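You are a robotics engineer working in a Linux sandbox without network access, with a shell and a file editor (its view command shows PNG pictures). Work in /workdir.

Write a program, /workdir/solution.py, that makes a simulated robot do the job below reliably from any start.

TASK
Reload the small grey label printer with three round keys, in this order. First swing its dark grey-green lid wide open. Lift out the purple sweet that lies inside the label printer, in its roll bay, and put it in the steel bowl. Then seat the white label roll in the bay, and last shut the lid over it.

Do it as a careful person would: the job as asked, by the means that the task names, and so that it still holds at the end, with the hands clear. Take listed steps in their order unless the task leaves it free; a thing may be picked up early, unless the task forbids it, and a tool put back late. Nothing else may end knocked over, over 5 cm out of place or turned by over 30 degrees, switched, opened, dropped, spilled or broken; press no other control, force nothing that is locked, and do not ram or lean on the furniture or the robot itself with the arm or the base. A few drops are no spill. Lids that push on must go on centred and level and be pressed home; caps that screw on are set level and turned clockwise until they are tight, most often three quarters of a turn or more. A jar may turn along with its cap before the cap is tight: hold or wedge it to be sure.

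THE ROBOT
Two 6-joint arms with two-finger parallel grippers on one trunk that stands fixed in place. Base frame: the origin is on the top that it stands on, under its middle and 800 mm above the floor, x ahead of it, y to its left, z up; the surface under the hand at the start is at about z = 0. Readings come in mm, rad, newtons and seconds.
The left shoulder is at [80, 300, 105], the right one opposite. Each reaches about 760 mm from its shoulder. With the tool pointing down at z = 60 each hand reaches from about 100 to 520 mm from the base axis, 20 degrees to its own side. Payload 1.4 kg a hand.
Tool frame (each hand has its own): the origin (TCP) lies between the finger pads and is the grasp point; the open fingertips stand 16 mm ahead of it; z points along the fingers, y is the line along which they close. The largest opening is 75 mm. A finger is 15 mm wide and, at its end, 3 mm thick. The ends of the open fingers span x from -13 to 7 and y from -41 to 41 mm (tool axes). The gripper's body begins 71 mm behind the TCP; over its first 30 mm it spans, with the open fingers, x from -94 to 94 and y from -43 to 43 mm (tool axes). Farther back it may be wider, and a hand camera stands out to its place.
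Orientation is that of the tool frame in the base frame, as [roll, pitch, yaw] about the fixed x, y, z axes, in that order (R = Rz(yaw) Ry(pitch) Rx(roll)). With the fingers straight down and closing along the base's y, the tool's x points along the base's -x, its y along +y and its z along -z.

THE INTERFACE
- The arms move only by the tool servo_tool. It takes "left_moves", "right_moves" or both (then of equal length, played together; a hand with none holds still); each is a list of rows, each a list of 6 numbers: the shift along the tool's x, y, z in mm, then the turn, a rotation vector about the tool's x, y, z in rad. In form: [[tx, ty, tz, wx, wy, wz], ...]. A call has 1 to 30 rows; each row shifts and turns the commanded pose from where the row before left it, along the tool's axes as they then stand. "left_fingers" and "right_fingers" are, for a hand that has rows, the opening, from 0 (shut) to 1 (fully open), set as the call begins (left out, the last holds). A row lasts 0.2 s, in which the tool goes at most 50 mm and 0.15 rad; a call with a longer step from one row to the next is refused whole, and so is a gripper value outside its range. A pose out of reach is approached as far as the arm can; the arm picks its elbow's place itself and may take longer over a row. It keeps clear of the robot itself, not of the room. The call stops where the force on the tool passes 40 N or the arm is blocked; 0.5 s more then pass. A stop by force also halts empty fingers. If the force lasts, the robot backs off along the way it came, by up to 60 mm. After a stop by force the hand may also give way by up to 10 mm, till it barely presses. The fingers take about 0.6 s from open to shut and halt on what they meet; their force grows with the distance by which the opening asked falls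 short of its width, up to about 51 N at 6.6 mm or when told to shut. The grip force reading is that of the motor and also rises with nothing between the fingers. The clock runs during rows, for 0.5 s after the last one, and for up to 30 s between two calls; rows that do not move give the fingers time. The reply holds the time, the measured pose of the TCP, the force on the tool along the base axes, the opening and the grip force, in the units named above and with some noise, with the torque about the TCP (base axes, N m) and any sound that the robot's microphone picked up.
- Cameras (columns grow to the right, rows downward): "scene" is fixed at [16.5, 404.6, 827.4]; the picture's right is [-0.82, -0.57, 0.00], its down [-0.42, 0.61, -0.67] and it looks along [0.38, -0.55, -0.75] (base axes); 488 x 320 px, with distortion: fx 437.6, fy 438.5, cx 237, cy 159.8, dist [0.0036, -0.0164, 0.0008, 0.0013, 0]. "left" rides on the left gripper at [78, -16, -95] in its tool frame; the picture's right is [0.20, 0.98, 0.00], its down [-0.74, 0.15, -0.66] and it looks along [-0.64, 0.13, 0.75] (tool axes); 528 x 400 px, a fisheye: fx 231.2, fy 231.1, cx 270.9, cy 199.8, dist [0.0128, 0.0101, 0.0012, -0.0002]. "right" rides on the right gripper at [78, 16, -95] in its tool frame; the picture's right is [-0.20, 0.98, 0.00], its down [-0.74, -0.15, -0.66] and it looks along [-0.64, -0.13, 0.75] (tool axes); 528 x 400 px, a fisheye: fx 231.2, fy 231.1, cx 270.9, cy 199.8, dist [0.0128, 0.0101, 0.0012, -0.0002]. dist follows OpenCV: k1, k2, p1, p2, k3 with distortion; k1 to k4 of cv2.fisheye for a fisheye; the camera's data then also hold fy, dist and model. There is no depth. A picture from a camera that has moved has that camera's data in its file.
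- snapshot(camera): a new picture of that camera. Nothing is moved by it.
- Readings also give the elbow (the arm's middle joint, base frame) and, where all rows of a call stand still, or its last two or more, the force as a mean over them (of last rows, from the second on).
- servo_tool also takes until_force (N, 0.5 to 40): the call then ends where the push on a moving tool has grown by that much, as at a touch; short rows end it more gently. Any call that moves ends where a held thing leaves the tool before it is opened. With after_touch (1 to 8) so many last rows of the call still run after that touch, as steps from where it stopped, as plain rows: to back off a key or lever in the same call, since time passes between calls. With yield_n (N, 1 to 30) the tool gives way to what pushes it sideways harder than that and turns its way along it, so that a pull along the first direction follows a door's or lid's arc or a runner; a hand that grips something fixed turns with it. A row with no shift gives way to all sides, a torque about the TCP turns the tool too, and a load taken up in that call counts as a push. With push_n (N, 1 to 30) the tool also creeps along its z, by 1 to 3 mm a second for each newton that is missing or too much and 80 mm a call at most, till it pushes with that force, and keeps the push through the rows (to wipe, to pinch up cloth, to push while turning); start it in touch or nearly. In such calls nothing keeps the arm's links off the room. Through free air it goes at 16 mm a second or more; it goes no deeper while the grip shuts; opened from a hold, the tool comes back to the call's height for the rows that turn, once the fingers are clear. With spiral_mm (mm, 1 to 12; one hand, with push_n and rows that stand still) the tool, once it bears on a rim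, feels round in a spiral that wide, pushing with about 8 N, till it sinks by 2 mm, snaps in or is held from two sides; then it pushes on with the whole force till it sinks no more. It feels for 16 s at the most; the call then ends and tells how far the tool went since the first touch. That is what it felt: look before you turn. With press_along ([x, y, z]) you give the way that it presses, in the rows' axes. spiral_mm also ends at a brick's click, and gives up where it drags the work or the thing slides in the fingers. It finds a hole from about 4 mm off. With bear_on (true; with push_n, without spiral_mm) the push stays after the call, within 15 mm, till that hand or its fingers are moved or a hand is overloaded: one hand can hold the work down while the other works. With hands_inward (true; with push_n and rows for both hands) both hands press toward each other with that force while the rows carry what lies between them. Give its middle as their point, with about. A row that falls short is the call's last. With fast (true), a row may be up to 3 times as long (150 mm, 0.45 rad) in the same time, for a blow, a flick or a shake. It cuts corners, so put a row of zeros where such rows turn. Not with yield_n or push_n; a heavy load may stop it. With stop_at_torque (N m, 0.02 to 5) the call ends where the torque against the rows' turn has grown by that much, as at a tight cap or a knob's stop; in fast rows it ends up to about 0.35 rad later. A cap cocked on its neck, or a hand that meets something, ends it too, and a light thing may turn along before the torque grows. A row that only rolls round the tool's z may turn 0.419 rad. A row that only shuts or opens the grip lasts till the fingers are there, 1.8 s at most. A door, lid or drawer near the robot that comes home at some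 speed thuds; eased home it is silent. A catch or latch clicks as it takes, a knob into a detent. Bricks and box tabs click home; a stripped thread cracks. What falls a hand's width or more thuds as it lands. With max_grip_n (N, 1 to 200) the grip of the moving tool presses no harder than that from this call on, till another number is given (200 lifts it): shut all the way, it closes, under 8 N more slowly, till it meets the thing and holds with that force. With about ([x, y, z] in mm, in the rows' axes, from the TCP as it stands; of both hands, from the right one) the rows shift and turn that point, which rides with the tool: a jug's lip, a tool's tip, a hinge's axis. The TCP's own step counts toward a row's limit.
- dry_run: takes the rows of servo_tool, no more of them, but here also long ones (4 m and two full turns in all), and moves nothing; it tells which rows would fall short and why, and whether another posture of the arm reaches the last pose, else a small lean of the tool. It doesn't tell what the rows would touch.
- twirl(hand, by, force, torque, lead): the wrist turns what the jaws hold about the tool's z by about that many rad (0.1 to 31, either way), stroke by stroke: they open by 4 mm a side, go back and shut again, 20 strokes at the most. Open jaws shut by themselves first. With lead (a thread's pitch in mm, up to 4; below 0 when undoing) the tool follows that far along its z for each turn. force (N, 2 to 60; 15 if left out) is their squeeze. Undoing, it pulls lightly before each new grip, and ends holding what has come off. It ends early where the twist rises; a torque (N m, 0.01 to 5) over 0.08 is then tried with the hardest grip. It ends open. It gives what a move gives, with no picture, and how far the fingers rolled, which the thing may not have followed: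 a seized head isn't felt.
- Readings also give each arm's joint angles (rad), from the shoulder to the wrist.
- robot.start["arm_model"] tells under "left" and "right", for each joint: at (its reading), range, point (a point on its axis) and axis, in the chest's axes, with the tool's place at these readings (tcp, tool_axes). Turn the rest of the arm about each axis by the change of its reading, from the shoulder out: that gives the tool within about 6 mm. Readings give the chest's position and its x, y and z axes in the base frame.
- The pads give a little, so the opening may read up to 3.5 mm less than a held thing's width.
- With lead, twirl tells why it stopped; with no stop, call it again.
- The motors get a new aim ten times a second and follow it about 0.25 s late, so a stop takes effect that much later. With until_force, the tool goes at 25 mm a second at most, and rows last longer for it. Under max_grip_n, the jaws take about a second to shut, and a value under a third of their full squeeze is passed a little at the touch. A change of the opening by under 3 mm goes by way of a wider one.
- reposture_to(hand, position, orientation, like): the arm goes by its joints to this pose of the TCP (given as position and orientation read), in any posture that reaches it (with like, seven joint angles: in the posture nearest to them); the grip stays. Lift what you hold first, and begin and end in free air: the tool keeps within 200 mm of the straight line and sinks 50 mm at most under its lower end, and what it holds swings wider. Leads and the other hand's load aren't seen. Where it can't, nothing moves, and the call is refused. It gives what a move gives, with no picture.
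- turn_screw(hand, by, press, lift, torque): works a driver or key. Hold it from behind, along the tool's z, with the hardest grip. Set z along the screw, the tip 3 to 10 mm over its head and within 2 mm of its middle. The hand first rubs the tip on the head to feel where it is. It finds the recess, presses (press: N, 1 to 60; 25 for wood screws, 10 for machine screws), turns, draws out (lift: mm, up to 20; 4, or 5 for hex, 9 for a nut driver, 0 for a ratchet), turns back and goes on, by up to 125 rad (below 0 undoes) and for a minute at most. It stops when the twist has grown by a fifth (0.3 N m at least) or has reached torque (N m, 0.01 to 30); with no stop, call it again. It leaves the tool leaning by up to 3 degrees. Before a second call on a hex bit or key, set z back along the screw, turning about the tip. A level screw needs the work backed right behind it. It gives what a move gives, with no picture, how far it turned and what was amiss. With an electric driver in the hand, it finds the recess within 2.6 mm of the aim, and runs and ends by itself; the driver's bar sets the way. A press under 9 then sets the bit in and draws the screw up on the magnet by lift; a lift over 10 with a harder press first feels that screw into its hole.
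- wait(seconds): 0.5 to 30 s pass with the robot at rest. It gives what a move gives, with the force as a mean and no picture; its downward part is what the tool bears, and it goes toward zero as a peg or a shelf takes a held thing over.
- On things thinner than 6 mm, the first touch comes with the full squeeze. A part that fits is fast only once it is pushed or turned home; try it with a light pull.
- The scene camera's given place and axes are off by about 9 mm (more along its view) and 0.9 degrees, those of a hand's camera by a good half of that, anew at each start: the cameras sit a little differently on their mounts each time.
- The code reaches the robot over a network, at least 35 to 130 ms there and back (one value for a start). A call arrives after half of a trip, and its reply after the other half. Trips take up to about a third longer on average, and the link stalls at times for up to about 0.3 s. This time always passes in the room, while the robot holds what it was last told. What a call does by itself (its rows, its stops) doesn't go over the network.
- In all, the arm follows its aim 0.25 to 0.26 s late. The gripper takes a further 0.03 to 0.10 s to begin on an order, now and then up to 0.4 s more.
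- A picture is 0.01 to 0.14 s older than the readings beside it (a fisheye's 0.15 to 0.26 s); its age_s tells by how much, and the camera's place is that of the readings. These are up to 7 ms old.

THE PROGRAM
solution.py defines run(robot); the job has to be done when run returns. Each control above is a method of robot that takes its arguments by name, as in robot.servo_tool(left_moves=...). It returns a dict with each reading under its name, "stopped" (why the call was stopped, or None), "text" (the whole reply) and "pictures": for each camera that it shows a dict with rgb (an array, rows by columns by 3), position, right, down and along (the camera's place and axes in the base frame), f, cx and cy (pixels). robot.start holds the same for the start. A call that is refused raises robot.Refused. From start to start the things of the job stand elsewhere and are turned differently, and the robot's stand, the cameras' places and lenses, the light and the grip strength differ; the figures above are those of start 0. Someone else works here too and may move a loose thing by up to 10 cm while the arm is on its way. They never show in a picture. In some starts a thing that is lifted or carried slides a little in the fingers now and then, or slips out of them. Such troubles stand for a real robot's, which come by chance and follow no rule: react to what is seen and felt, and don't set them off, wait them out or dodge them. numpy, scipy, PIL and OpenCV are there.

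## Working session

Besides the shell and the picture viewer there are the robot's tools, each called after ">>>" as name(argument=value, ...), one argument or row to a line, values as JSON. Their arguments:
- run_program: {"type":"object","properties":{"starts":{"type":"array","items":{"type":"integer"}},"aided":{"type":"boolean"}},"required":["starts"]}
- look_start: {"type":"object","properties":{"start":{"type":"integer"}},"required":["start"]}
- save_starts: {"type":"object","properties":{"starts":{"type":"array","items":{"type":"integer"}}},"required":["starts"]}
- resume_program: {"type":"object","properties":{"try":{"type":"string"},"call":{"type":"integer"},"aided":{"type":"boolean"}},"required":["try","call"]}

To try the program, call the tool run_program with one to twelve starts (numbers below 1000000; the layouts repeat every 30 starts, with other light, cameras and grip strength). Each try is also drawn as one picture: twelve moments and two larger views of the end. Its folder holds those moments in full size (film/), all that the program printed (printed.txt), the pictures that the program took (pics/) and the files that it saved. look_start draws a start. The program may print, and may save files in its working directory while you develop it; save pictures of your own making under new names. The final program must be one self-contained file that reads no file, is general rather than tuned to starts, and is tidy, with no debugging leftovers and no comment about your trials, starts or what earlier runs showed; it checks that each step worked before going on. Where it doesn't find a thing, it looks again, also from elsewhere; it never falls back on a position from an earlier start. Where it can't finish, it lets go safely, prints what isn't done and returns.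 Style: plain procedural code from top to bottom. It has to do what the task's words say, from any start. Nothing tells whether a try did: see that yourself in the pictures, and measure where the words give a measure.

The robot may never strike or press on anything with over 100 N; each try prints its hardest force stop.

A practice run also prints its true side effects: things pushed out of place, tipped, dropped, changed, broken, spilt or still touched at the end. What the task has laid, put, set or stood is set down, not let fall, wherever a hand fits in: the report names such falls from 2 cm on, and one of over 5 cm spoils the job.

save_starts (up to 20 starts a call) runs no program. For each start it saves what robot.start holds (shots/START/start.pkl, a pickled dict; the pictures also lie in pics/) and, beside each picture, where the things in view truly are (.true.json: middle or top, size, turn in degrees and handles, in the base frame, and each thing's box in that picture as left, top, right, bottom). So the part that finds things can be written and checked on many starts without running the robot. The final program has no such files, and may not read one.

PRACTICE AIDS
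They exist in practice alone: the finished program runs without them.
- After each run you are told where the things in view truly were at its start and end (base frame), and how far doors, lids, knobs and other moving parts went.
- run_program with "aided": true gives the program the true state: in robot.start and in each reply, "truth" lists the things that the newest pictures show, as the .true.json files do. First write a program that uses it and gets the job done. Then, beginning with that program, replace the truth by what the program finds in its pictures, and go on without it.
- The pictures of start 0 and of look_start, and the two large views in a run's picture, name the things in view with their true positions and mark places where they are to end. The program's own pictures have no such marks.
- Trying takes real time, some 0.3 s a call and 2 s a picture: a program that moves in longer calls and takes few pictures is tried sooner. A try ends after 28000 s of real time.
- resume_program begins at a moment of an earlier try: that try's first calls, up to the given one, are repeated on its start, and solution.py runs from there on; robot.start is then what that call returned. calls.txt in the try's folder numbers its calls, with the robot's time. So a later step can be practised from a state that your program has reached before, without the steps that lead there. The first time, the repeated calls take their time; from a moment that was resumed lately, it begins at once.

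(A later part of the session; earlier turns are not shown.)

```bash
cd /workdir && ls && wc -l src/*.py && cat mk.sh lg.sh && cat src/a_geom.py src/b_motion.py
```

```text
D.pkl
V.pkl
__pycache__
ba.py
ba2.py
cordcases.pkl
crop.py
dev
ed.py
ev.py
evroll.py
lg.sh
lib.py
m.png
m0.png
m1.png
m2.png
mk.sh
mont.py
o1.txt
o2.txt
pics
reg.py
reg2.py
runs
shots
solution.py
src
src_bak1
src_bak2
start0
summ.py
t.py
t1.py
t2.py
t3.py
t4.py
t5.py
t6.py
t7.py
t8.py
z.png
z.py
z2.png
  296 src/a_geom.py
  154 src/b_motion.py
  299 src/c_printer.py
  230 src/d_things.py
  541 src/e_job.py
   44 src/z_debug.py
   16 src/z_truth.py
 1580 total
#!/bin/bash
cd /workdir/src
case $1 in
 truth) cat a_geom.py b_motion.py c_printer.py e_job.py z_truth.py z_debug.py;;
 debug) cat a_geom.py b_motion.py c_printer.py d_things.py e_job.py z_debug.py;;
 final) cat a_geom.py b_motion.py c_printer.py d_things.py e_job.py;;
esac > ../solution.py
python3 -m py_compile ../solution.py
#!/bin/bash
# lg.sh RUN [grep pattern]
f=$(ls -d /workdir/runs/$1* | tail -1)/log.txt
sed 's/ z\[[^]]*\]//g; s/  */ /g' $f | grep -v "^settle.*True" | grep -E "${2:-.}" | cut -c1-${3:-170}
"""Reload the label printer: lid open, sweet into the bowl, roll into the bay, lid shut.

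Lengths are in mm, angles in degrees and joint angles in rad. A pose is a 4 x 4 matrix.
The printer's frame stands on the table under its middle, with y toward the hinge and z up.
The printer also serves as the target on which the arms and their cameras are calibrated.
"""
from functools import cache
from itertools import product
from types import SimpleNamespace

import cv2
import numpy as np
from scipy.ndimage import map_coordinates
from scipy.spatial.transform import Rotation

HANDS = ("left", "right")
SIDE = {"left": 1, "right": -1}
JOINTS = [0, 1, 3, 4, 5, 6]
X_AXIS, Y_AXIS, Z_AXIS = np.eye(3)
FULL_OPENING = 75
TIP = 16
STEEP_TILTS = (-5, 0, 5, 10, 20, 30, 40, 50)

HINGE = np.array([0, 111, 89.0])
LID_TOP = 95.4
LID_OPEN, LID_WIDE = 88, 103
FIN_Y = 1.4
BAY_FLOOR = 39
BAY_MIDDLE = 50
SWEET_LENGTH, SWEET_WIDTH, SWEET_HEIGHT = 46, 24, 12
SWEET_OPENING = 32
ROLL_RADIUS, ROLL_LENGTH = 21.3, 60
ROLL_OPENING, FREEING_OPENING = 62, 52
BOWL_RADIUS, BOWL_MOUTH, BOWL_HEIGHT, BOWL_FLOOR = 95, 83.5, 79, 4

state = SimpleNamespace()


class Stuck(Exception):
    """A step can't be finished."""


# ---------------------------------------------------------------- geometry

def rotation(axis, degrees):
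    return cv2.Rodrigues(np.asarray(axis, float) * np.radians(degrees))[0]


def pose(position=(0, 0, 0), turn=np.eye(3)):
    result = np.eye(4)
    result[:3, :3], result[:3, 3] = turn, position
    return result


def inverse(frame):
    return pose(-frame[:3, 3] @ frame[:3, :3], frame[:3, :3].T)


def apply(frame, points):
    return np.asarray(points, float) @ frame[:3, :3].T + frame[:3, 3]


def unit(vectors):
    return vectors / (np.linalg.norm(vectors, axis=-1, keepdims=True) + 1e-12)


def gap(goal, start):
    """Shift and rotation vector from one pose to another."""
    turn = cv2.Rodrigues(goal[:3, :3] @ start[:3, :3].T)[0].ravel()
    return np.r_[goal[:3, 3] - start[:3, 3], np.degrees(turn)]


def nudge(frame, change):
    return pose(frame[:3, 3] + change[:3], rotation(change[3:6], 1) @ frame[:3, :3])


def backed(tool, distance, rise=0):
    """The tool's pose drawn back along its fingers, and raised."""
    return pose((0, 0, rise)) @ tool @ pose((0, 0, -distance))


def pointing(yaw, tilt, lean=0):
    """Fingers down, then tipped by tilt toward the heading yaw and leaning sideways."""
    return rotation(Z_AXIS, yaw) @ rotation(X_AXIS, lean) @ rotation(Y_AXIS, 180 - tilt)


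def heading(vector):
    return np.degrees(np.arctan2(vector[1], vector[0]))


def wrapped(degrees, period=360):
    return (degrees + period / 2) % period - period / 2


def lid_frame(angle):
    return pose(HINGE, rotation(X_AXIS, -angle)) @ pose(-HINGE)


def slopes(function, values):
    """A function's value and its Jacobian."""
    here = function(values)
    steps = np.eye(len(values)) * 1e-3
    return here, np.array([function(values + step) - here for step in steps]).T / 1e-3


# ---------------------------------------------------------------- arms and their calibration

# The estimate holds, for each arm: 6 joint offsets, the camera's shift and turn on its mount
# and a shift of the whole arm; and at its end the printer's x, y and yaw.
ARM_PART = {"left": slice(0, 15), "right": slice(15, 30)}
ARM_DOUBT = [1.2] * 3 + [4] * 3 + [5] * 3 + [0.4] * 3 + [4] * 3
MOUNT = {"left": pose((78, -16, -95), rotation((-34.35, -28.0, 74.75), 1)),
         "right": pose((78, 16, -95), rotation((-29.5, -36.25, 96.85), 1))}
# The outline, in x and z, of the air over the counter in which the wrists may move.
FREE_AIR = np.float32([(-600, -100), (725, -100), (725, 220), (535, 405), (490, 405), (490, 545), (385, 545),
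                       (385, 1000), (-600, 1000)])


def arm_model(start, hand):
    model = start["arm_model"][hand]
    chest = pose(start["chest position"], np.array(start["chest axes"]).T)
    return SimpleNamespace(
        at=np.array(model["at"])[JOINTS],
        limits=np.array(model["range"])[JOINTS],
        points=apply(chest, model["point"])[JOINTS],
        axes=unit(np.array(model["axis"])[JOINTS] @ chest[:3, :3].T),
        home=chest @ pose(model["tcp"], Rotation.from_matrix(np.array(model["tool_axes"]).T).as_matrix()))


def links(hand, joints):
    arm = state.arms[hand]
    frames = [np.eye(4)]
    for point, axis, angle in zip(arm.points, arm.axes, joints - arm.at):
        turn = cv2.Rodrigues(axis * angle)[0]
        frames.append(frames[-1] @ pose(point - turn @ point, turn))
    return np.array(frames[1:])


def forward(hand, joints):
    return links(hand, joints)[-1] @ state.arms[hand].home


def solve(hand, goal, seed):
    """Joint angles for a pose of the ideal arm, or None."""
    arm = state.arms[hand]
    joints = np.array(seed, float)
    for _ in range(25):
        frames = links(hand, joints)
        tool = frames[-1] @ arm.home
        miss = gap(goal, tool) * np.repeat([1 / 200, np.pi / 180], 3)
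        if np.linalg.norm(miss) < 2e-4:
            return joints
        axes = np.einsum("nij,nj->ni", frames[:, :3, :3], arm.axes)
        points = np.einsum("nij,nj->ni", frames[:, :3, :3], arm.points) + frames[:, :3, 3]
        jacobian = np.vstack([np.cross(axes, tool[:3, 3] - points).T / 200, axes.T])
        step = np.linalg.solve(jacobian.T @ jacobian + 1e-3 * np.eye(6), jacobian.T @ miss)
        joints += step * min(1, 0.5 / np.abs(step).max())
    return None


def arm_errors(hand, estimate):
    arm, part = state.arms[hand], estimate[ARM_PART[hand]]
    offsets = np.radians(part[:6])
    return offsets, part[12:] + arm.home[:3, 3] - forward(hand, arm.at + offsets)[:3, 3]


def true_tool(hand, joints, estimate=None):
    offsets, shift = arm_errors(hand, state.estimate if estimate is None else estimate)
    return pose(shift) @ forward(hand, joints + offsets)


def true_mount(hand, estimate):
    return nudge(MOUNT[hand], estimate[ARM_PART[hand]][6:12])


def printer_frame(estimate=None):
    x, y, yaw = (state.estimate if estimate is None else estimate)[30:]
    return pose((x, y, 0), rotation(Z_AXIS, yaw))


def bearing(hand, point):
    """The heading from the arm's foot to a point."""
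    return heading(point - state.arms[hand].points[0])


def joints_for(hand, goal, seed=None):
    """The joint readings at which the tool truly has this pose, and their room to the limits."""
    arm = state.arms[hand]
    offsets, shift = arm_errors(hand, state.estimate)
    if seed is None:
        seed = arm.at.copy()
        seed[0] += np.radians(bearing(hand, goal[:3, 3])) * arm.axes[0, 2]
    joints = solve(hand, pose(-shift) @ goal, seed + offsets)
    if joints is None:
        return seed, -1
    joints -= offsets
    return joints, min(np.min(joints - arm.limits[:, 0]), np.min(arm.limits[:, 1] - joints))


def wrist_room(hand, joints):
    """How far the wrist's motors stay from the things of the job, the wall and the shelves on it."""
    arm, frames = state.arms[hand], links(hand, joints)
    outward = arm.axes[4] * np.sign(arm.axes[4] @ (arm.points[4] - arm.points[3]))
    motors = apply(frames[3], [arm.points[3], arm.points[4] + 25 * outward])
    return min(room(motors), *(cv2.pointPolygonTest(FREE_AIR, (x, z), True) for x, _, z in motors.tolist())) - 45


def reach_margin(hand, poses):
    joints, least = None, np.inf
    for goal in poses:
        joints, margin = joints_for(hand, goal, joints)
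        least = min(least, margin if wrist_room(hand, joints) > 3 else -1)
        if least < 0:
            break
    return least


def absorb(miss, noise, limit=np.inf):
    """Kalman update toward miss(estimate) = 0; refused where it is too unlikely."""
    estimate = state.estimate
    for _ in range(3):
        value, jacobian = slopes(miss, estimate)
        value = value + jacobian @ (state.estimate - estimate)
        weight = np.linalg.inv(jacobian @ state.doubt @ jacobian.T + noise)
        gain = state.doubt @ jacobian.T @ weight
        estimate = state.estimate - gain @ value
    if value @ weight @ value > limit:
        return False
    doubt = state.doubt - gain @ jacobian @ state.doubt
    state.estimate, state.doubt = estimate, (doubt + doubt.T) / 2
    return True


def doubt_printer(shift, turn):
    state.doubt[30:, 30:] += np.diag([shift, shift, turn]) ** 2


# ---------------------------------------------------------------- shapes and room between them

# The printer's boxes: low corner, high corner, and whether they are dark (0) or light (1).
CASE = [((-61, -65.7, 0), (61, 110, 42.1), 0),
        ((-59.8, -66.2, 42.1), (59.8, -6.4, 88), 1),
        ((55.2, -6.4, 42.1), (59.8, 111, 88), 1),
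        ((-59.8, -6.4, 42.1), (-55.2, 111, 88), 1),
        ((-55.2, 106.3, 42.1), (55.2, 111, 88), 1),
        ((-40.2, -111.5, 35.3), (40.2, -65.7, 37.2), 0)]
LID = ((-59.4, -2.8, 89.75), (59.4, 109.2, LID_TOP), 0)
FIN = ((-27, -3.5, LID_TOP), (27, 6.5, 113), np.nan)
KEYS = ((-50, -55, 88), (50, -32, 91), np.nan)
RIBS = [((-46, y, BAY_FLOOR), (46, y + 4, 47)) for y in (27, 69)]
BOWL_WALL = np.array([(r, np.interp(r, (45, 68, 85, 96), (2, 18, 48, 80))) for r in range(0, 97, 4)])


def printer_boxes(lid, fixed=()):
    return ([(*box, np.eye(4)) for box in CASE] + [(*box, lid_frame(lid)) for box in (LID, FIN)]
            + [(*box, np.eye(4)) for box in fixed])


def hand_points(hand, opening):
    """Points on the outside of the gripper and its camera, in the tool's frame."""
    fingers = [(x, side * (opening / 2 + thickness), z)
               for z, low, high, thickness in ((8, -11, 8, 4), (0, -17, 8, 5), (-10, -25, 9, 7), (-20, -33, 9, 10),
                                               (-30, -42, 10, 14), (-43, -60, 10, 20), (-52, -92, 10, 24))
               for x in np.linspace(low, high, 6) for side in (-1, 1)]
    plate = product(np.linspace(-94, 10, 9), np.linspace(-45, 45, 7), (-55, -70, -85))
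    motor = [(-44 + 31 * np.cos(angle), 31 * np.sin(angle), z)
             for angle in np.arange(10) * np.pi / 5 for z in range(-200, -90, 20)]
    y = MOUNT[hand][1, 3]
    camera = [(88 + dx, y + dy, -108 + dz) for dx, dz in ((20, 0), (-20, 0), (0, 20), (0, -20)) for dy in (-16, 0, 16)]
    bracket = [(x, y / 2, -115) for x in range(0, 70, 12)]
    return np.array([*fingers, *plate, *motor, *camera, *bracket], float)


def box_room(points, low, high):
    outside = np.maximum(low - points, points - high)
    return (np.linalg.norm(np.maximum(outside, 0), axis=1) + np.minimum(outside.max(1), 0)).min()


def room(points):
    """The least distance from these points to the table, the printer and the bowl."""
    least = points[:, 2].min()
    if state.lid is not None:
        local = apply(inverse(printer_frame()), points)
        for low, high, _, frame in printer_boxes(state.lid, [KEYS])[1:]:
            least = min(least, box_room(apply(inverse(frame), local), low, high))
    if state.bowl is not None:
        section = np.c_[np.linalg.norm(points[:, :2] - state.bowl[:2], axis=1), points[:, 2]]
        least = min(least, np.linalg.norm(section[:, None] - BOWL_WALL, axis=2).min())
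    return least


def hand_room(hand, poses, opening):
    points = hand_points(hand, opening)
    return room(np.vstack([apply(tool, points) for tool in poses]))


# ---------------------------------------------------------------- moving

def read_tool(hand):
    angles = state.reply[hand + "_orientation"]
    return pose(state.reply[hand + "_position"], Rotation.from_euler("xyz", angles).as_matrix())


def read_joints(hand):
    joints = np.array(state.reply[hand + "_joint angles"])[JOINTS]
    exact = solve(hand, read_tool(hand), joints)
    return joints if exact is None else exact


def tool_now(hand):
    return true_tool(hand, read_joints(hand))


def width(hand):
    return state.reply[hand + "_gripper_width"]


def rows_through(start, poses, step, turn):
    rows = []
    for goal in poses:
        change = gap(goal, start)
        count = int(max(np.linalg.norm(change[:3]) / step, np.linalg.norm(change[3:]) / turn)) + 1
        for _ in range(count):
            axes = start[:3, :3]
            rows.append([*(change[:3] @ axes / count), *np.radians(change[3:] @ axes / count)])
            start = nudge(start, change / count)
    return np.array(rows).tolist()


def play(hand, poses, step=40, turn=8, **options):
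    """Command these poses, as the readings have them. False if the arm didn't get through."""
    rows = rows_through(state.command[hand], poses, step, turn)
    for first in range(0, len(rows), 30):
        state.reply = state.robot.servo_tool(**{hand + "_moves": rows[first:first + 30]}, **options)
        if state.reply["stopped"] or "out of reach" in state.reply["text"]:
            state.command[hand], state.lead[hand] = read_tool(hand), np.zeros(6)
            return False
    state.command[hand] = poses[-1]
    return True


def set_fingers(hand, opening, force=200):
    rows = 2 if opening else 6
    return play(hand, [state.command[hand]] * rows, max_grip_n=force, **{hand + "_fingers": opening / FULL_OPENING})


def slide(hand, poses, step=15, turn=5):
    """Take the tool on straight lines through these true poses."""
    joints, commands = read_joints(hand), []
    for goal in poses:
        joints, margin = joints_for(hand, goal, joints)
        if margin < -0.5:
            return False
        commands.append(nudge(forward(hand, joints), state.lead[hand]))
    return play(hand, commands, step, turn)


def settle(hand, goal, tolerance=1.0, tries=3, most=15):
    """Let the command lead by as much as the soft joints trail it; a larger miss means a touch."""
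    for _ in range(tries):
        miss = gap(goal, tool_now(hand))
        if not tolerance < np.linalg.norm(miss[:3]) < most:
            break
        state.lead[hand] = np.clip(state.lead[hand] + miss * np.repeat([0.8, 0.5], 3), -8, 8)
        slide(hand, [goal])
    return np.linalg.norm(gap(goal, tool_now(hand))[:3]) < tolerance + 3


def rest_pose(hand):
    foot = state.arms[hand].points[0]
    return pose((foot[0] + 270, foot[1] - 15 * SIDE[hand], 200), pointing(0, 22))


def joint_path(corners):
    path = []
    for start, end in zip(corners, corners[1:]):
        count = int(np.abs(end - start).max() / 0.085) + 1
        if np.abs(end - start).max() > 1e-6:
            path += [start + (end - start) * share for share in np.arange(1, count + 1) / count]
    return path or [corners[-1]]


def detours(hand, joints):
    """Postures near this one: as it is, lifted by the shoulder, and drawn in toward the arm's foot."""
    lifted = [joints - (0, lift, 0, 0, 0, 0) for lift in (0, 0.15, 0.3, 0.45)]
    tool = true_tool(hand, joints)
    inward = rotation(Z_AXIS, bearing(hand, tool[:3, 3])) @ (-1, 0, 0.15)
    drawn = [joints_for(hand, pose(inward * distance) @ tool, joints) for distance in (80, 160)]
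    return lifted + [posture for posture, margin in drawn if margin > 0.02]


def route(hand, goal):
    """The shortest of some ways in joint space that keeps the hand and its load clear of things."""
    start, (end, margin) = read_joints(hand), joints_for(hand, goal)
    if margin < 0.02 or wrist_room(hand, end) < 0:
        return None
    points = np.vstack([hand_points(hand, width(hand)), state.load[hand]])

    @cache
    def rooms(*joints):
        return np.array([room(apply(true_tool(hand, np.array(joints)), points)), wrist_room(hand, np.array(joints))])

    rest = joints_for(hand, rest_pose(hand))[0]
    corners = [[start, first, *between, last, end]
               for first, between, last in product(detours(hand, start), ([], [rest]), detours(hand, end))]
    paths = sorted(map(joint_path, corners), key=len)
    for wanted in (25, 10):
        needed = np.min([(wanted, 0), rooms(*start) - 3, rooms(*end) - 3], 0)
        for path in paths:
            if all((rooms(*joints) > needed).all() for joints in path):
                return path
    return None


def passes(hand, poses):
    """Whether the robot would get through these poses without meeting itself."""
    poses = poses[::-1][::len(poses) // 25 + 1][::-1]
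    rows = rows_through(state.command[hand], poses, 1000, 170)
    return "fall short" not in state.robot.dry_run(**{hand + "_moves": rows})["text"]


def travel(hand, goal, then=(), step=40):
    """Go to a pose through free air, provided that the poses to follow can be reached too."""
    path = route(hand, goal)
    if path is None:
        return False
    poses = [forward(hand, joints) for joints in path]
    if not passes(hand, poses + [forward(hand, joints_for(hand, later)[0]) for later in then]):
        return False
    state.lead[hand] = np.zeros(6)
    return play(hand, poses + poses[-1:], step)


def park(hand):
    return any(travel(hand, rest_pose(hand)) for _ in range(3))


def face(hand, point, distance, turns=(0,), lean=0, tilts=(20, 30, 10, 40, 0, 50)):
    """Point the fingers at a place from some distance, which brings it into the camera's view.
    Only the space between the arms is known to be free, so the hand stays within that."""
    aside = abs(state.arms[hand].points[0][1])
    point = np.clip(point, (-np.inf, -aside, 0), (np.inf, aside, np.inf))
    for extra, tilt, turn in product((0, 30), tilts, turns):
        goal = backed(pose(point, pointing(bearing(hand, point) + turn, tilt, lean)), distance + extra)
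        if (abs(backed(goal, 150)[1, 3]) < aside + 15 and reach_margin(hand, [goal]) > 0.05
                and hand_room(hand, [goal], width(hand)) > 20 and travel(hand, goal)):
            return True
    return False
```

```bash
cd /workdir && cat src/c_printer.py
```

```text
# ---------------------------------------------------------------- pictures

def pixels(view, points):
    """Where points of the camera's frame fall in the fisheye picture."""
    across = np.hypot(points[..., 0], points[..., 1]) + 1e-9
    angle = np.arctan2(across, points[..., 2])
    bent = angle * (1 + angle ** 2 * np.polyval(view.dist[::-1], angle ** 2))
    return points[..., :2] * (bent / across)[..., None] * view.focal + view.centre


def project(view, points, camera=None):
    return pixels(view, apply(inverse(view.camera if camera is None else camera), points))


def rays(view, places):
    """The directions, in the base frame, in which these pixels look."""
    flat = (np.asarray(places, float) - view.centre) / view.focal
    bent = angle = np.linalg.norm(flat, axis=-1, keepdims=True)
    for _ in range(8):
        angle = bent / (1 + angle ** 2 * np.polyval(view.dist[::-1], angle ** 2))
    return np.concatenate([unit(flat) * np.sin(angle), np.cos(angle)], -1) @ view.camera[:3, :3].T


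def at_height(view, places, height):
    """Where the rays of these pixels come down to a height; those that don't, end far away."""
    directions, origin = rays(view, places), view.camera[:3, 3]
    return origin + directions * (origin[2] - height) / np.maximum(-directions[..., 2:], 0.01)


def sample(image, places, order=1):
    return map_coordinates(image, [places[..., 1], places[..., 0]], order=order)


def free_pixels(view, load):
    """The part of the picture that the lens's edge, the hand's own fingers and its load leave free."""
    mask = np.zeros(view.grey.shape, np.uint8)
    cv2.circle(mask, view.centre.astype(int).tolist(), 258, 1, -1)
    mask[:3] = mask[310:] = 0
    corners = ((8, 19, 5), (-14, 19, 5), (-8, -48, 33), (-70, -66, 33), (-15, -66, 33))
    finger = np.array([(x, y + view.opening / 2, z) for x, z, thickness in corners for y in (-1, thickness)])
    for points in (finger, finger * (1, -1, 1), load):
        if len(points):
            cv2.fillConvexPoly(mask, cv2.convexHull(project(view, points, view.mount).astype(np.int32)), 0)
    return cv2.erode(mask, np.ones((7, 7), np.uint8))


def locate(view):
    """Give a picture its camera's pose by the calibration as it now stands."""
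    view.mount = true_mount(view.hand, state.estimate)
    view.camera = true_tool(view.hand, view.joints) @ view.mount
    view.free = free_pixels(view, view.held)
    return view


def make_view(hand, picture):
    grey = cv2.GaussianBlur(picture["rgb"].astype(np.float32).mean(2), (0, 0), 0.7)
    return locate(SimpleNamespace(
        hand=hand, joints=read_joints(hand), opening=width(hand), held=state.load[hand], rgb=picture["rgb"],
        grey=grey / np.percentile(grey, 75), dist=np.array(picture["dist"]),
        focal=np.array([picture["f"], picture["fy"]]), centre=np.array([picture["cx"], picture["cy"]])))


def take_view(hand):
    return make_view(hand, state.robot.snapshot(camera=hand)["pictures"][hand])


def gradients(view, blur):
    smooth = cv2.GaussianBlur(view.grey, (0, 0), blur)
    return np.dstack([cv2.Sobel(smooth, -1, 1, 0), cv2.Sobel(smooth, -1, 0, 1)]) / 8


def across_edges(gradient, places, normals):
    columns = places[..., 0].round().astype(int).clip(0, gradient.shape[1] - 1)
    rows = places[..., 1].round().astype(int).clip(0, gradient.shape[0] - 1)
    return (gradient[rows, columns] * normals).sum(-1)


def edge_normals(view, points, tangents, camera):
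    places = project(view, points, camera)
    along = unit(project(view, points + tangents * 0.01, camera) - places)
    return places, along[..., ::-1] * (1, -1)


def find_edges(view, places, normals, reach, least=0.035):
    """Along each normal, the nearest clear step from dark to light, and whether there is one."""
    offsets = np.arange(-reach - 1, reach + 1.01, 0.5)
    profile = sample(view.grey, places[:, None] + normals[:, None] * offsets[:, None])
    rise, offsets = profile[:, 2:] - profile[:, :-2], offsets[1:-1]
    peaks = (rise[:, 1:-1] >= rise[:, :-2]) & (rise[:, 1:-1] >= rise[:, 2:])
    best = (np.minimum(rise[:, 1:-1], 0.12) * peaks * (1 - 0.5 * (offsets[1:-1] / reach) ** 2)).argmax(1)
    each = np.arange(len(places))
    before, top, after = (rise[each, best + k] for k in range(3))
    found = offsets[best + 1] + 0.25 * np.clip((before - after) / np.minimum(before - 2 * top + after, -1e-6), -2, 2)
    return places + normals * found[:, None], (top > least) & peaks[each, best]


def fit_edges(misses, found, reach, prior, size):
    """Robust least squares on the edges' misses in pixels: the change, the misses left, the information."""
    change = np.zeros(size)
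    for _ in range(3):
        value, jacobian = slopes(lambda c: np.r_[misses(c), prior(c)], change)
        weights = np.ones(len(value))
        weights[:len(found)] = found / (1 + (value[:len(found)] * 4 / reach) ** 2)
        information = jacobian.T @ (jacobian * weights[:, None])
        change = change - np.linalg.solve(information, jacobian.T @ (weights * value))
    return change, misses(change), information


# ---------------------------------------------------------------- the hand's own fingers

def calibrate_mount(view):
    """Find how the camera sits on its mount from the outline of the fingers."""
    outline = np.array([[-6.7, 0, 14], [-33, 0, -21], [7.4, 1.9, 14], [6.9, 5.6, -5], [7.5, 11.5, -25]])
    points, tangents = [], []
    for side in (-1, 1):
        corners = (outline + (0, view.opening / 2, 0)) * (1, side, 1)
        for first, last, count, sense in ((0, 1, 12, -1), (2, 3, 6, 1), (3, 4, 6, 1)):
            points += list(np.linspace(corners[first], corners[last], count))
            tangents += [(corners[last] - corners[first]) * sense * side] * count
    points, nominal = np.array(points), MOUNT[view.hand]
    normals = edge_normals(view, points, np.array(tangents), nominal)[1]
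    shifts = np.array(list(product(range(-14, 15), range(-14, 15), range(-14, 15, 2)))) @ nominal[:3, :3].T
    votes = across_edges(gradients(view, 1.5), project(view, points - shifts[:, None], nominal), normals)
    shift = shifts[np.clip(votes, -0.02, 0.06).sum(1).argmax()]
    for reach in (4, 3, 2):
        edges, found = find_edges(view, project(view, points - shift, nominal), normals, reach)
        change, left, _ = fit_edges(lambda c: ((project(view, points - shift - c, nominal) - edges) * normals).sum(1),
                                    found, reach + 1, lambda c: (shift + c) / 7, 3)
        shift = shift + change
    if np.mean(found & (np.abs(left) < 1.2)) > 0.75:
        seen = apply(inverse(nominal), -shift)
        absorb(lambda estimate: inverse(true_mount(view.hand, estimate))[:3, 3] - seen, np.eye(3), 25)
    locate(view)


# ---------------------------------------------------------------- finding the printer

def drawn_boxes(lid):
    """The printer as it looks; a tone of NaN hides edges that the boxes don't model well."""
    extra = [((-69, -73.7, -1), (69, 118, 5), np.nan), ((-44.2, -70.7, 40.1), (44.2, -65.7, 52.1), np.nan)]
    if lid < 5:
        extra += [((-51.2, -6.4, 42.1), (51.2, 106.3, 87), 0), ((-60.8, -6.4, 42.1), (-51.2, -1.8, 89), np.nan),
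                  ((51.2, -6.4, 42.1), (60.8, -1.8, 89), np.nan)]
    else:
        extra += [((-45, 18, 42.1), (45, 82, 85 if state.seated else 60), np.nan),
                  ((-56, 105, 86), (56, 120, 97), np.nan)]
    return printer_boxes(lid, extra)


def cast(boxes, origin, directions):
    """The distance to the first box that each ray meets, and that box's tone."""
    nearest, tones = np.full(len(directions), np.inf), np.ones(len(directions))
    for low, high, tone, frame in boxes:
        start, along = apply(inverse(frame), origin), directions @ frame[:3, :3] + 1e-12
        near = np.minimum((low - start) / along, (high - start) / along).max(1)
        far = np.maximum((low - start) / along, (high - start) / along).min(1)
        hit = (near < far) & (near > 0) & (near < nearest)
        nearest[hit], tones[hit] = near[hit], tone
    return nearest, tones


def printer_outline():
    """Points along the shut printer's edges, their tangents, and which lie on the lid or round a key."""
    points, tangents, kinds = [], [], []
    for box, axis in product(CASE + [LID], range(3)):
        low, high = box[0][axis] + 4, box[1][axis] - 4
        choices = [np.linspace(low, high, max(0, int((high - low) / 4))) if k == axis else (box[0][k], box[1][k])
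                   for k in range(3)]
        for point in product(*choices):
            points.append(point)
            tangents.append(np.eye(3)[axis])
            kinds.append("lid" if box is LID else "case")
    rings = [((x, -43.2, 90.25), 11.3, 16) for x in (-38.1, 0, 38.1)] + [((-55.6, -57.1, 88.2), 2.6, 4)]
    for middle, radius, count in rings:
        for turn in (rotation(Z_AXIS, 360 * k / count) for k in range(count)):
            points.append(middle + radius * turn[:, 0])
            tangents.append(turn[:, 1])
            kinds.append("ring")
    return np.array(points), np.array(tangents), np.array(kinds) == "lid", np.array(kinds) == "ring"


OUTLINE = printer_outline()


def visible_edges(view, camera, lid, mask):
    """The printer's edges between dark and light that the camera sees, with normals toward the light."""
    points, tangents, on_lid, on_ring = (part.copy() for part in OUTLINE)
    points[on_lid] = apply(lid_frame(lid), points[on_lid])
    tangents[on_lid] = tangents[on_lid] @ lid_frame(lid)[:3, :3].T
    boxes, origin = drawn_boxes(lid), camera[:3, 3]
    sights = unit(points - origin)
    sideways = unit(np.cross(sights, tangents))
    seen = cast(boxes, origin, sights)[0] > np.linalg.norm(points - origin, axis=1) - 1.5
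    tones = [cast(boxes, origin, points + k * sideways - origin)[1] for k in (-3, -0.4, 0.4, 3)]
    sense = np.where((tones[0] == tones[1]) & (tones[2] == tones[3]), tones[2] - tones[1], 0)
    sense[on_ring] = sights[on_ring, 2] < -0.3
    places, normals = edge_normals(view, points, tangents, camera)
    sense *= np.sign(((project(view, points + 0.1 * sideways, camera) - places) * normals).sum(1))
    keep = seen & (np.abs(sense) == 1) & (sample(mask, places, 0) > 0)
    return points[keep], places[keep], normals[keep] * sense[keep, None], on_lid[keep]


def swivel_onto_printer(view, camera, lid):
    """Turn the camera's pose until the printer's edges roughly fall on the picture's."""
    points, _, normals, _ = visible_edges(view, camera, lid, np.ones_like(view.free))
    gradient = gradients(view, 1.6) * view.free[..., None]
    angles = np.arange(-10, 10.1, 0.625)
    turns = Rotation.from_rotvec(list(product(angles, angles, (-4.5, -1.5, 1.5, 4.5))), degrees=True).as_matrix()
    votes = across_edges(gradient, pixels(view, apply(inverse(camera), points[::2]) @ turns), normals[::2])
    return camera @ pose(turn=turns[np.clip(votes, -0.02, 0.04).sum(1).argmax()])


def fit_printer(view, camera, lid):
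    """Fit the camera's pose in the printer's frame, and the lid's angle, to the picture's edges."""
    expected, expected_lid = camera, lid
    for reach in (10, 8, 6, 4, 3, 2.5):
        points, places, normals, on_lid = visible_edges(view, camera, lid, view.free)
        if len(points) < 30:
            return None
        edges, found = find_edges(view, places, normals, reach)

        def misses(change):
            moved = np.where(on_lid[:, None], apply(lid_frame(change[6]), points), points)
            return ((project(view, moved, nudge(camera, change)) - edges) * normals).sum(1)

        def prior(change):
            return np.r_[gap(nudge(camera, change), expected) / np.repeat([10, 4], 3),
                         (lid + change[6] - expected_lid) / (8 if expected_lid > 5 else 0.5)]

        change, left, information = fit_edges(misses, found, reach, prior, 7)
        camera, lid = nudge(camera, change), lid + change[6]
    good = found & (np.abs(left) < 1.2)
    return SimpleNamespace(camera=camera, lid=lid, share=good.mean(), count=good.sum(), lid_count=good[on_lid].sum(),
                           lid_share=(good[on_lid].sum() + 5) / (on_lid.sum() + 5), noise=np.linalg.inv(information))


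def printer_guesses(view):
    """Places where a dark lid or bay lies next to a light panel with three keys, best first."""
    cell, height = 4.0, 90
    grid = np.stack(np.meshgrid(np.arange(-130, 131), np.arange(-130, 131)), -1) * cell + view.camera[:2, 3]
    places = project(view, np.dstack([grid, np.full(grid.shape[:2], height)]))
    plan = np.where(sample(view.free, places, 0), sample(view.grey, places).clip(0, 1), 0.75).astype(np.float32)
    scores, guesses = [], []
    for yaw in range(0, 360, 8):
        x, y = np.moveaxis((grid[94:167, 94:167] - grid[130, 130]) @ rotation(Z_AXIS, yaw)[:2, :2], -1, 0)
        lid = (abs(x) < 59) & (y > -4) & (y < 109)
        keys = np.hypot(np.minimum(abs(x), abs(abs(x) - 38)), y + 43) < 11
        panel = (abs(x) < 59) & (y > -64) & (y < -8) & ~keys
        around = (abs(x) < 70) & (y > -66) & (y < 119) & ~lid & ~keys
        pattern = around / around.sum() - lid / lid.sum() + 0.7 * (panel / panel.sum() - keys / keys.sum())
        _, score, _, (column, row) = cv2.minMaxLoc(cv2.filter2D(plan, -1, pattern.astype(np.float32)))
        scores.append(score)
        guesses.append((*grid[row, column], yaw))
    peaks = np.flatnonzero((scores >= np.roll(scores, 1)) & (scores >= np.roll(scores, -1)))
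    return [guesses[k] for k in sorted(peaks, key=lambda k: -scores[k])[:5]]


def trust_printer(view, fit):
    """Take a good fit into the calibration; a printer that has moved is placed anew."""
    if fit.share < 0.7 or fit.count < 70 or fit.lid_share < 0.55:
        return False

    def miss(estimate):
        camera = true_tool(view.hand, view.joints, estimate) @ true_mount(view.hand, estimate)
        return gap(inverse(printer_frame(estimate)) @ camera, fit.camera)

    noise = fit.noise[:6, :6] + np.diag([0.6] * 3 + [0.2] * 3) ** 2
    if not absorb(miss, noise, 40):
        doubt = state.doubt.copy()
        doubt_printer(40, 15)
        if fit.share < 0.8 or not absorb(miss, noise, 40):
            state.doubt = doubt
            return False
    state.lid, view.fit = fit.lid, fit
    locate(view)
    return True


def see_printer(view, lids=None):
    """Find the printer in a picture: where it was last, else anywhere; with the lid at one of these angles."""
    lids = lids or [state.lid or 0]

    def fits(swivel):
        camera = inverse(printer_frame()) @ view.camera
        tries = [fit_printer(view, swivel_onto_printer(view, camera, lid) if swivel else camera, lid) for lid in lids]
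        return any(trust_printer(view, fit) for fit in sorted(filter(None, tries), key=lambda f: -f.share * f.count))

    if state.lid is not None and (fits(False) or fits(True)):
        return True
    before = state.estimate.copy(), state.doubt.copy()
    for guess in printer_guesses(view):
        state.estimate[30:] = guess
        doubt_printer(100, 30)
        if fits(True):
            return True
        state.estimate, state.doubt = before[0].copy(), before[1].copy()
    return False
```

```bash
cd /workdir && cat src/d_things.py
```

```text
# ---------------------------------------------------------------- finding the roll and the bowl by their outlines

def open_depths(view):
    """For each pixel, how far the camera sees before the printer is in the way; 0 where the pixel isn't free."""
    camera = inverse(printer_frame()) @ view.camera
    places = np.stack(np.meshgrid(*(np.arange(0, size, 2) + 0.5 for size in view.grey.shape[::-1])), -1)
    sights = rays(view, places).reshape(-1, 3) @ printer_frame()[:3, :3]
    depths = cast(printer_boxes(state.lid), camera[:3, 3], sights)[0].reshape(places.shape[:2])
    return np.minimum(depths, 1e4).repeat(2, 0).repeat(2, 1) * view.free


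def shrunk(image, by):
    return cv2.erode(image, cv2.getStructuringElement(cv2.MORPH_ELLIPSE, (2 * by + 1,) * 2))


def light_depths(view):
    """The same without the edges of the printer and of dark things, which would mislead."""
    return shrunk(open_depths(view), 5) * shrunk(np.uint8(view.grey > 0.4), 3)


def at_pixels(image, places):
    columns = places[..., 0].round().astype(int).clip(0, image.shape[1] - 1)
    rows = places[..., 1].round().astype(int).clip(0, image.shape[0] - 1)
    return image[rows, columns]


def edge_maps(view, spread, usable):
    """For twelve directions of the normal: how clearly a sharp edge, however faint, runs near each pixel."""
    fine = gradients(view, 0.7)
    sharp = np.linalg.norm(fine, axis=2) - np.linalg.norm(gradients(view, 2.5), axis=2)
    grain = np.median(np.abs(sharp[view.free > 0]))
    clear = np.clip((sharp - grain) / (0.003 + 2 * grain), 0, 1) * usable
    angle = np.arctan2(fine[..., 1], fine[..., 0])
    maps = [-shrunk(-(clear * np.cos(angle - k * np.pi / 12) ** 10).astype(np.float32), spread) for k in range(12)]
    return np.dstack([cv2.GaussianBlur(each, (0, 0), 0.8) - cv2.GaussianBlur(each, (0, 0), 14) for each in maps])


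def outline_scores(view, maps, depths, points, tangents, weights):
    """How well each of many outlines lies on the picture's edges; the less of it shows, the less it counts."""
    places, normals = edge_normals(view, points, tangents, view.camera)
    seen = weights * (at_pixels(depths, places) > np.linalg.norm(points - view.camera[:3, 3], axis=-1))
    direction = (np.arctan2(normals[..., 1], normals[..., 0]) * 12 / np.pi).round().astype(int) % 12
    votes = np.take_along_axis(at_pixels(maps, places), direction[..., None], -1)[..., 0]
    return 2 * (votes * seen).sum(1) / (seen + 0.6).sum(1)


def best_match(view, depths, outline, guesses, steps, plausible=None):
    """Refine the best of many guesses, which lie steps apart. Returns the best one's score and values."""
    best = 0, None
    if not len(guesses):
        return best
    wide, narrow, guesses = edge_maps(view, 3, depths > 0), edge_maps(view, 0, depths > 0), np.array(guesses, float)
    scores = np.concatenate([outline_scores(view, wide, depths, *outline(part, 1))
                             for part in np.array_split(guesses, len(guesses) // 1000 + 1)])
    offsets = np.array(list(product(*(np.linspace(-step, step, 7) if step else [0] for step in steps))))
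    for _ in range(8):
        guess = guesses[scores.argmax()]
        scores[(np.abs(guesses - guess) <= 1.5 * np.array(steps)).all(1)] = -1
        for scale in (1, 0.5, 0.2):
            fine = outline_scores(view, narrow, depths, *outline(guess + offsets * scale, 2))
            guess = guess + offsets[fine.argmax()] * scale
        if fine.max() > best[0] and (plausible is None or plausible(guess)):
            best = fine.max(), guess
    return best


def places_in_view(view, height, step, reach):
    """A grid of places at one height that the camera sees, out to some distance from it."""
    span = np.arange(-reach, reach, step)
    grid = np.stack(np.meshgrid(span, span, [0]), -1).reshape(-1, 3) + (*view.camera[:2, 3], height)
    near = np.linalg.norm(grid - view.camera[:3, 3], axis=1) < reach
    return grid[near & (np.linalg.norm(project(view, grid) - view.centre + (0, 40), axis=1) < 240)]


def roll_outline(view, middles, axes, density):
    """The rims and sides of rolls as the camera sees them: points, tangents and weights."""
    middles, axes = middles[:, None], axes[:, None]
    sight = view.camera[:3, 3] - middles
    along = (sight * axes).sum(-1, keepdims=True)
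    radial = sight - along * axes
    limit = np.arccos(np.minimum(1, ROLL_RADIUS / np.linalg.norm(radial, axis=-1, keepdims=True)))
    toward = unit(radial)
    across = np.cross(axes, toward)
    slant = np.sin(limit) * (unit(sight) * toward).sum(-1, keepdims=True)
    around = np.linspace(-np.pi, np.pi, 14 * density, endpoint=False)[:, None]
    stations = np.linspace(-0.43, 0.43, 6 * density)[:, None] * ROLL_LENGTH
    points, tangents, weights = [], [], []
    for side in (-1, 1):
        points.append(middles + axes * side * ROLL_LENGTH / 2
                      + ROLL_RADIUS * (toward * np.cos(around) + across * np.sin(around)))
        tangents.append(across * np.cos(around) - toward * np.sin(around))
        weights.append((np.abs(around) < limit) | (along * side > ROLL_LENGTH / 2 + 10))
        points.append(middles + axes * stations
                      + ROLL_RADIUS * (toward * np.cos(limit) + side * across * np.sin(limit)))
        tangents.append(axes + 0 * stations)
        weights.append(np.clip(2 * slant - 0.3, 0, 1) + 0 * stations)
    points, tangents, weights = (np.concatenate(part, 1) for part in (points, tangents, weights))
    return points, tangents, weights[..., 0] * np.clip((points[..., 2] - middles[..., 2] + ROLL_RADIUS) / 14, 0.2, 1)


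def thing_frame(thing):
    return pose(thing.middle, rotation(Z_AXIS, thing.yaw))


def roll_surface(middle, yaw, angles):
    """Points on a lying roll, at these angles from its ridge."""
    local = [(s, ROLL_RADIUS * np.sin(angle), ROLL_RADIUS * np.cos(angle))
             for s in np.linspace(-26, 26, 27) for angle in np.radians(angles)]
    return apply(pose(middle, rotation(Z_AXIS, yaw)), local)


def find_roll(view):
    """The roll, lying in the bay or on the table."""
    def outline(values, density):
        yaws = np.radians(values[:, 3])
        return roll_outline(view, values[:, :3], np.c_[np.cos(yaws), np.sin(yaws), 0 * yaws], density)

    def white(values):
        points = roll_surface(values[:3], values[3], (-20, 0, 20))
        places = project(view, points)
        seen = at_pixels(depths, places) > np.linalg.norm(points - view.camera[:3, 3], axis=1)
        return seen.mean() > 0.3 and np.percentile(sample(view.grey, places[seen]), 60) > 0.7

    depths = open_depths(view)
    in_printer = [(*apply(printer_frame(), (x, BAY_MIDDLE + y, BAY_FLOOR + ROLL_RADIUS + 1)), yaw)
                  for x, y, yaw in product(range(-25, 26, 5), range(-35, 36, 5), range(0, 180, 12))]
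    score, values = best_match(view, depths, outline, in_printer if state.lid > 45 else [], (5, 5, 0, 12), white)
    if score < 0.45:
        places = places_in_view(view, ROLL_RADIUS, 5, 320)
        x, y, _ = apply(inverse(printer_frame()), places).T
        places = places[(abs(x) > 78) | (y < -85) | (y > 128)]
        on_table = [(*place, yaw) for place, yaw in product(places, range(0, 180, 12))]
        score, values = best_match(view, light_depths(view), outline, on_table, (5, 5, 0, 12), white)
    return SimpleNamespace(middle=values[:3], yaw=values[3], score=score, view=view) if score > 0.2 else None


def roll_in_hand(view, held):
    """The roll's pose in the tool's frame: it may have slid or pivoted between the fingers."""
    tool = true_tool(view.hand, view.joints)

    def outline(values, density):
        pitch = np.radians(values[:, 3])
        axes = np.c_[np.cos(pitch), 0 * pitch, np.sin(pitch)] @ tool[:3, :3].T
        return roll_outline(view, apply(tool, values[:, :3]), axes, density)

    guesses = list(product(range(-24, 25, 3), [0], range(-9, 25, 3), range(-60, 61, 6)))
    score, values = best_match(view, free_pixels(view, []) * 1e4, outline, guesses, (3, 1, 3, 6))
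    return pose(values[:3] * (1, 0, 1), rotation(Y_AXIS, -values[3])) if score > 0.3 else held


def cord_pixels(view):
    black = np.uint8((view.grey < 0.38) & (shrunk(open_depths(view), 4) > 1000))
    _, patches, sizes, _ = cv2.connectedComponentsWithStats(black)
    return np.argwhere(black & (sizes[:, 2:4].max(1) > 30)[patches])[:, ::-1]


def under_cord(roll):
    """Whether the printer's black cord runs over the roll, and so hides a part of it."""
    view, places = roll.view, cord_pixels(roll.view)
    outline = cv2.convexHull(project(view, roll_surface(roll.middle, roll.yaw, range(0, 360, 20))).astype(np.int32))
    in_front = at_pixels(shrunk(cv2.fillConvexPoly(np.zeros_like(view.free), outline, 1), 2), places) > 0
    along, across, _ = apply(inverse(thing_frame(roll)), at_height(view, places, 2 * ROLL_RADIUS + 8)).T
    return np.sum(in_front & (np.abs(along) < ROLL_LENGTH / 2 + 5) & (np.abs(across) < ROLL_RADIUS + 5)) > 8


def find_bowl(view):
    """The place where the bowl stands, from the two circles of its rim, which enclose dull steel."""
    angles = np.linspace(0, 2 * np.pi, 60, endpoint=False)
    circle = np.c_[np.cos(angles), np.sin(angles), 0 * angles]

    def outline(middles, density):
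        radial = circle[::2 // density]
        points = middles[:, None] + np.vstack([radial * BOWL_RADIUS, radial * BOWL_MOUTH])
        return points, np.tile(np.cross(Z_AXIS, radial), (2, 1)), np.ones(points.shape[:2])

    def tone(middle, radii):
        places = project(view, middle + np.vstack([circle * radius for radius in radii]))
        places = places[at_pixels(view.free, places) > 0]
        return np.median(sample(view.grey, places)) if len(places) else np.nan

    def dull(middle):
        return tone(middle, (30, 50, 70)) < 0.89 * tone(middle, (110, 125))

    places = np.vstack([places_in_view(view, BOWL_HEIGHT + rise, 5, 480) for rise in (-3, 3)])
    x, y, _ = apply(inverse(printer_frame()), places).T
    places = places[((abs(x) > 140) | (abs(y) > 180)) & (unit(view.camera[:3, 3] - places)[:, 2] > 0.3)]
    score, middle = best_match(view, light_depths(view), outline, places, (5, 5, 3), dull)
    return SimpleNamespace(middle=middle - (0, 0, BOWL_HEIGHT), score=score, view=view) if score > 0.22 else None


# ---------------------------------------------------------------- finding the sweet by its colour

def purple_patches(view):
    """The outlines of the picture's purple patches."""
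    rgb = cv2.GaussianBlur(view.rgb.astype(np.float32), (0, 0), 0.8)
    red, green, blue = np.moveaxis(rgb / np.median(rgb[view.grey > 0.8], 0), -1, 0)
    purple = ((blue - green) / (blue + green + 0.1) > 0.1) & (red > green) & (view.free > 0)
    purple = cv2.morphologyEx(np.uint8(purple), cv2.MORPH_CLOSE, np.ones((5, 5), np.uint8))
    contours = cv2.findContours(purple, cv2.RETR_EXTERNAL, cv2.CHAIN_APPROX_NONE)[0]
    return [cv2.convexHull(contour)[:, 0] for contour in contours if len(contour) > 15]


def resting_height(view, pixel):
    """The height of a sweet seen at this pixel: on the printer's top, in its bay, in the bowl or on the table."""
    x, y, _ = apply(inverse(printer_frame()), at_height(view, pixel, 94))
    if abs(x) < 60 and -66 < y < -6:
        return 94
    x, y, _ = apply(inverse(printer_frame()), at_height(view, pixel, 49))
    if abs(x) < 55 and (-6 < y < 106 or -112 < y < -66):
        return 49 if y > -6 else 43
    to_rim, to_floor = (np.linalg.norm((at_height(view, pixel, z) - state.bowl)[:2]) for z in (BOWL_HEIGHT, 10))
    if to_rim < BOWL_RADIUS:
        return 10 if to_floor < 60 else 25
    return SWEET_HEIGHT / 2 if to_floor > 60 else None


def find_sweet(view):
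    """The purple patch that is most nearly of the sweet's size."""
    sweet, least = None, 1
    for patch in purple_patches(view):
        height = resting_height(view, patch.mean(0))
        if height is not None:
            middle, sides, angle = cv2.minAreaRect(np.float32(at_height(view, patch, height + 1.5)[:, :2]))
            misfit = max(abs(max(sides) - SWEET_LENGTH) / 18, abs(min(sides) - SWEET_WIDTH) / 10)
            if misfit < least and np.linalg.norm(middle - view.camera[:2, 3]) < 350:
                least = misfit
                sweet = SimpleNamespace(middle=np.array([*middle, height]), yaw=angle + 90 * (sides[1] > sides[0]))
    return sweet
```

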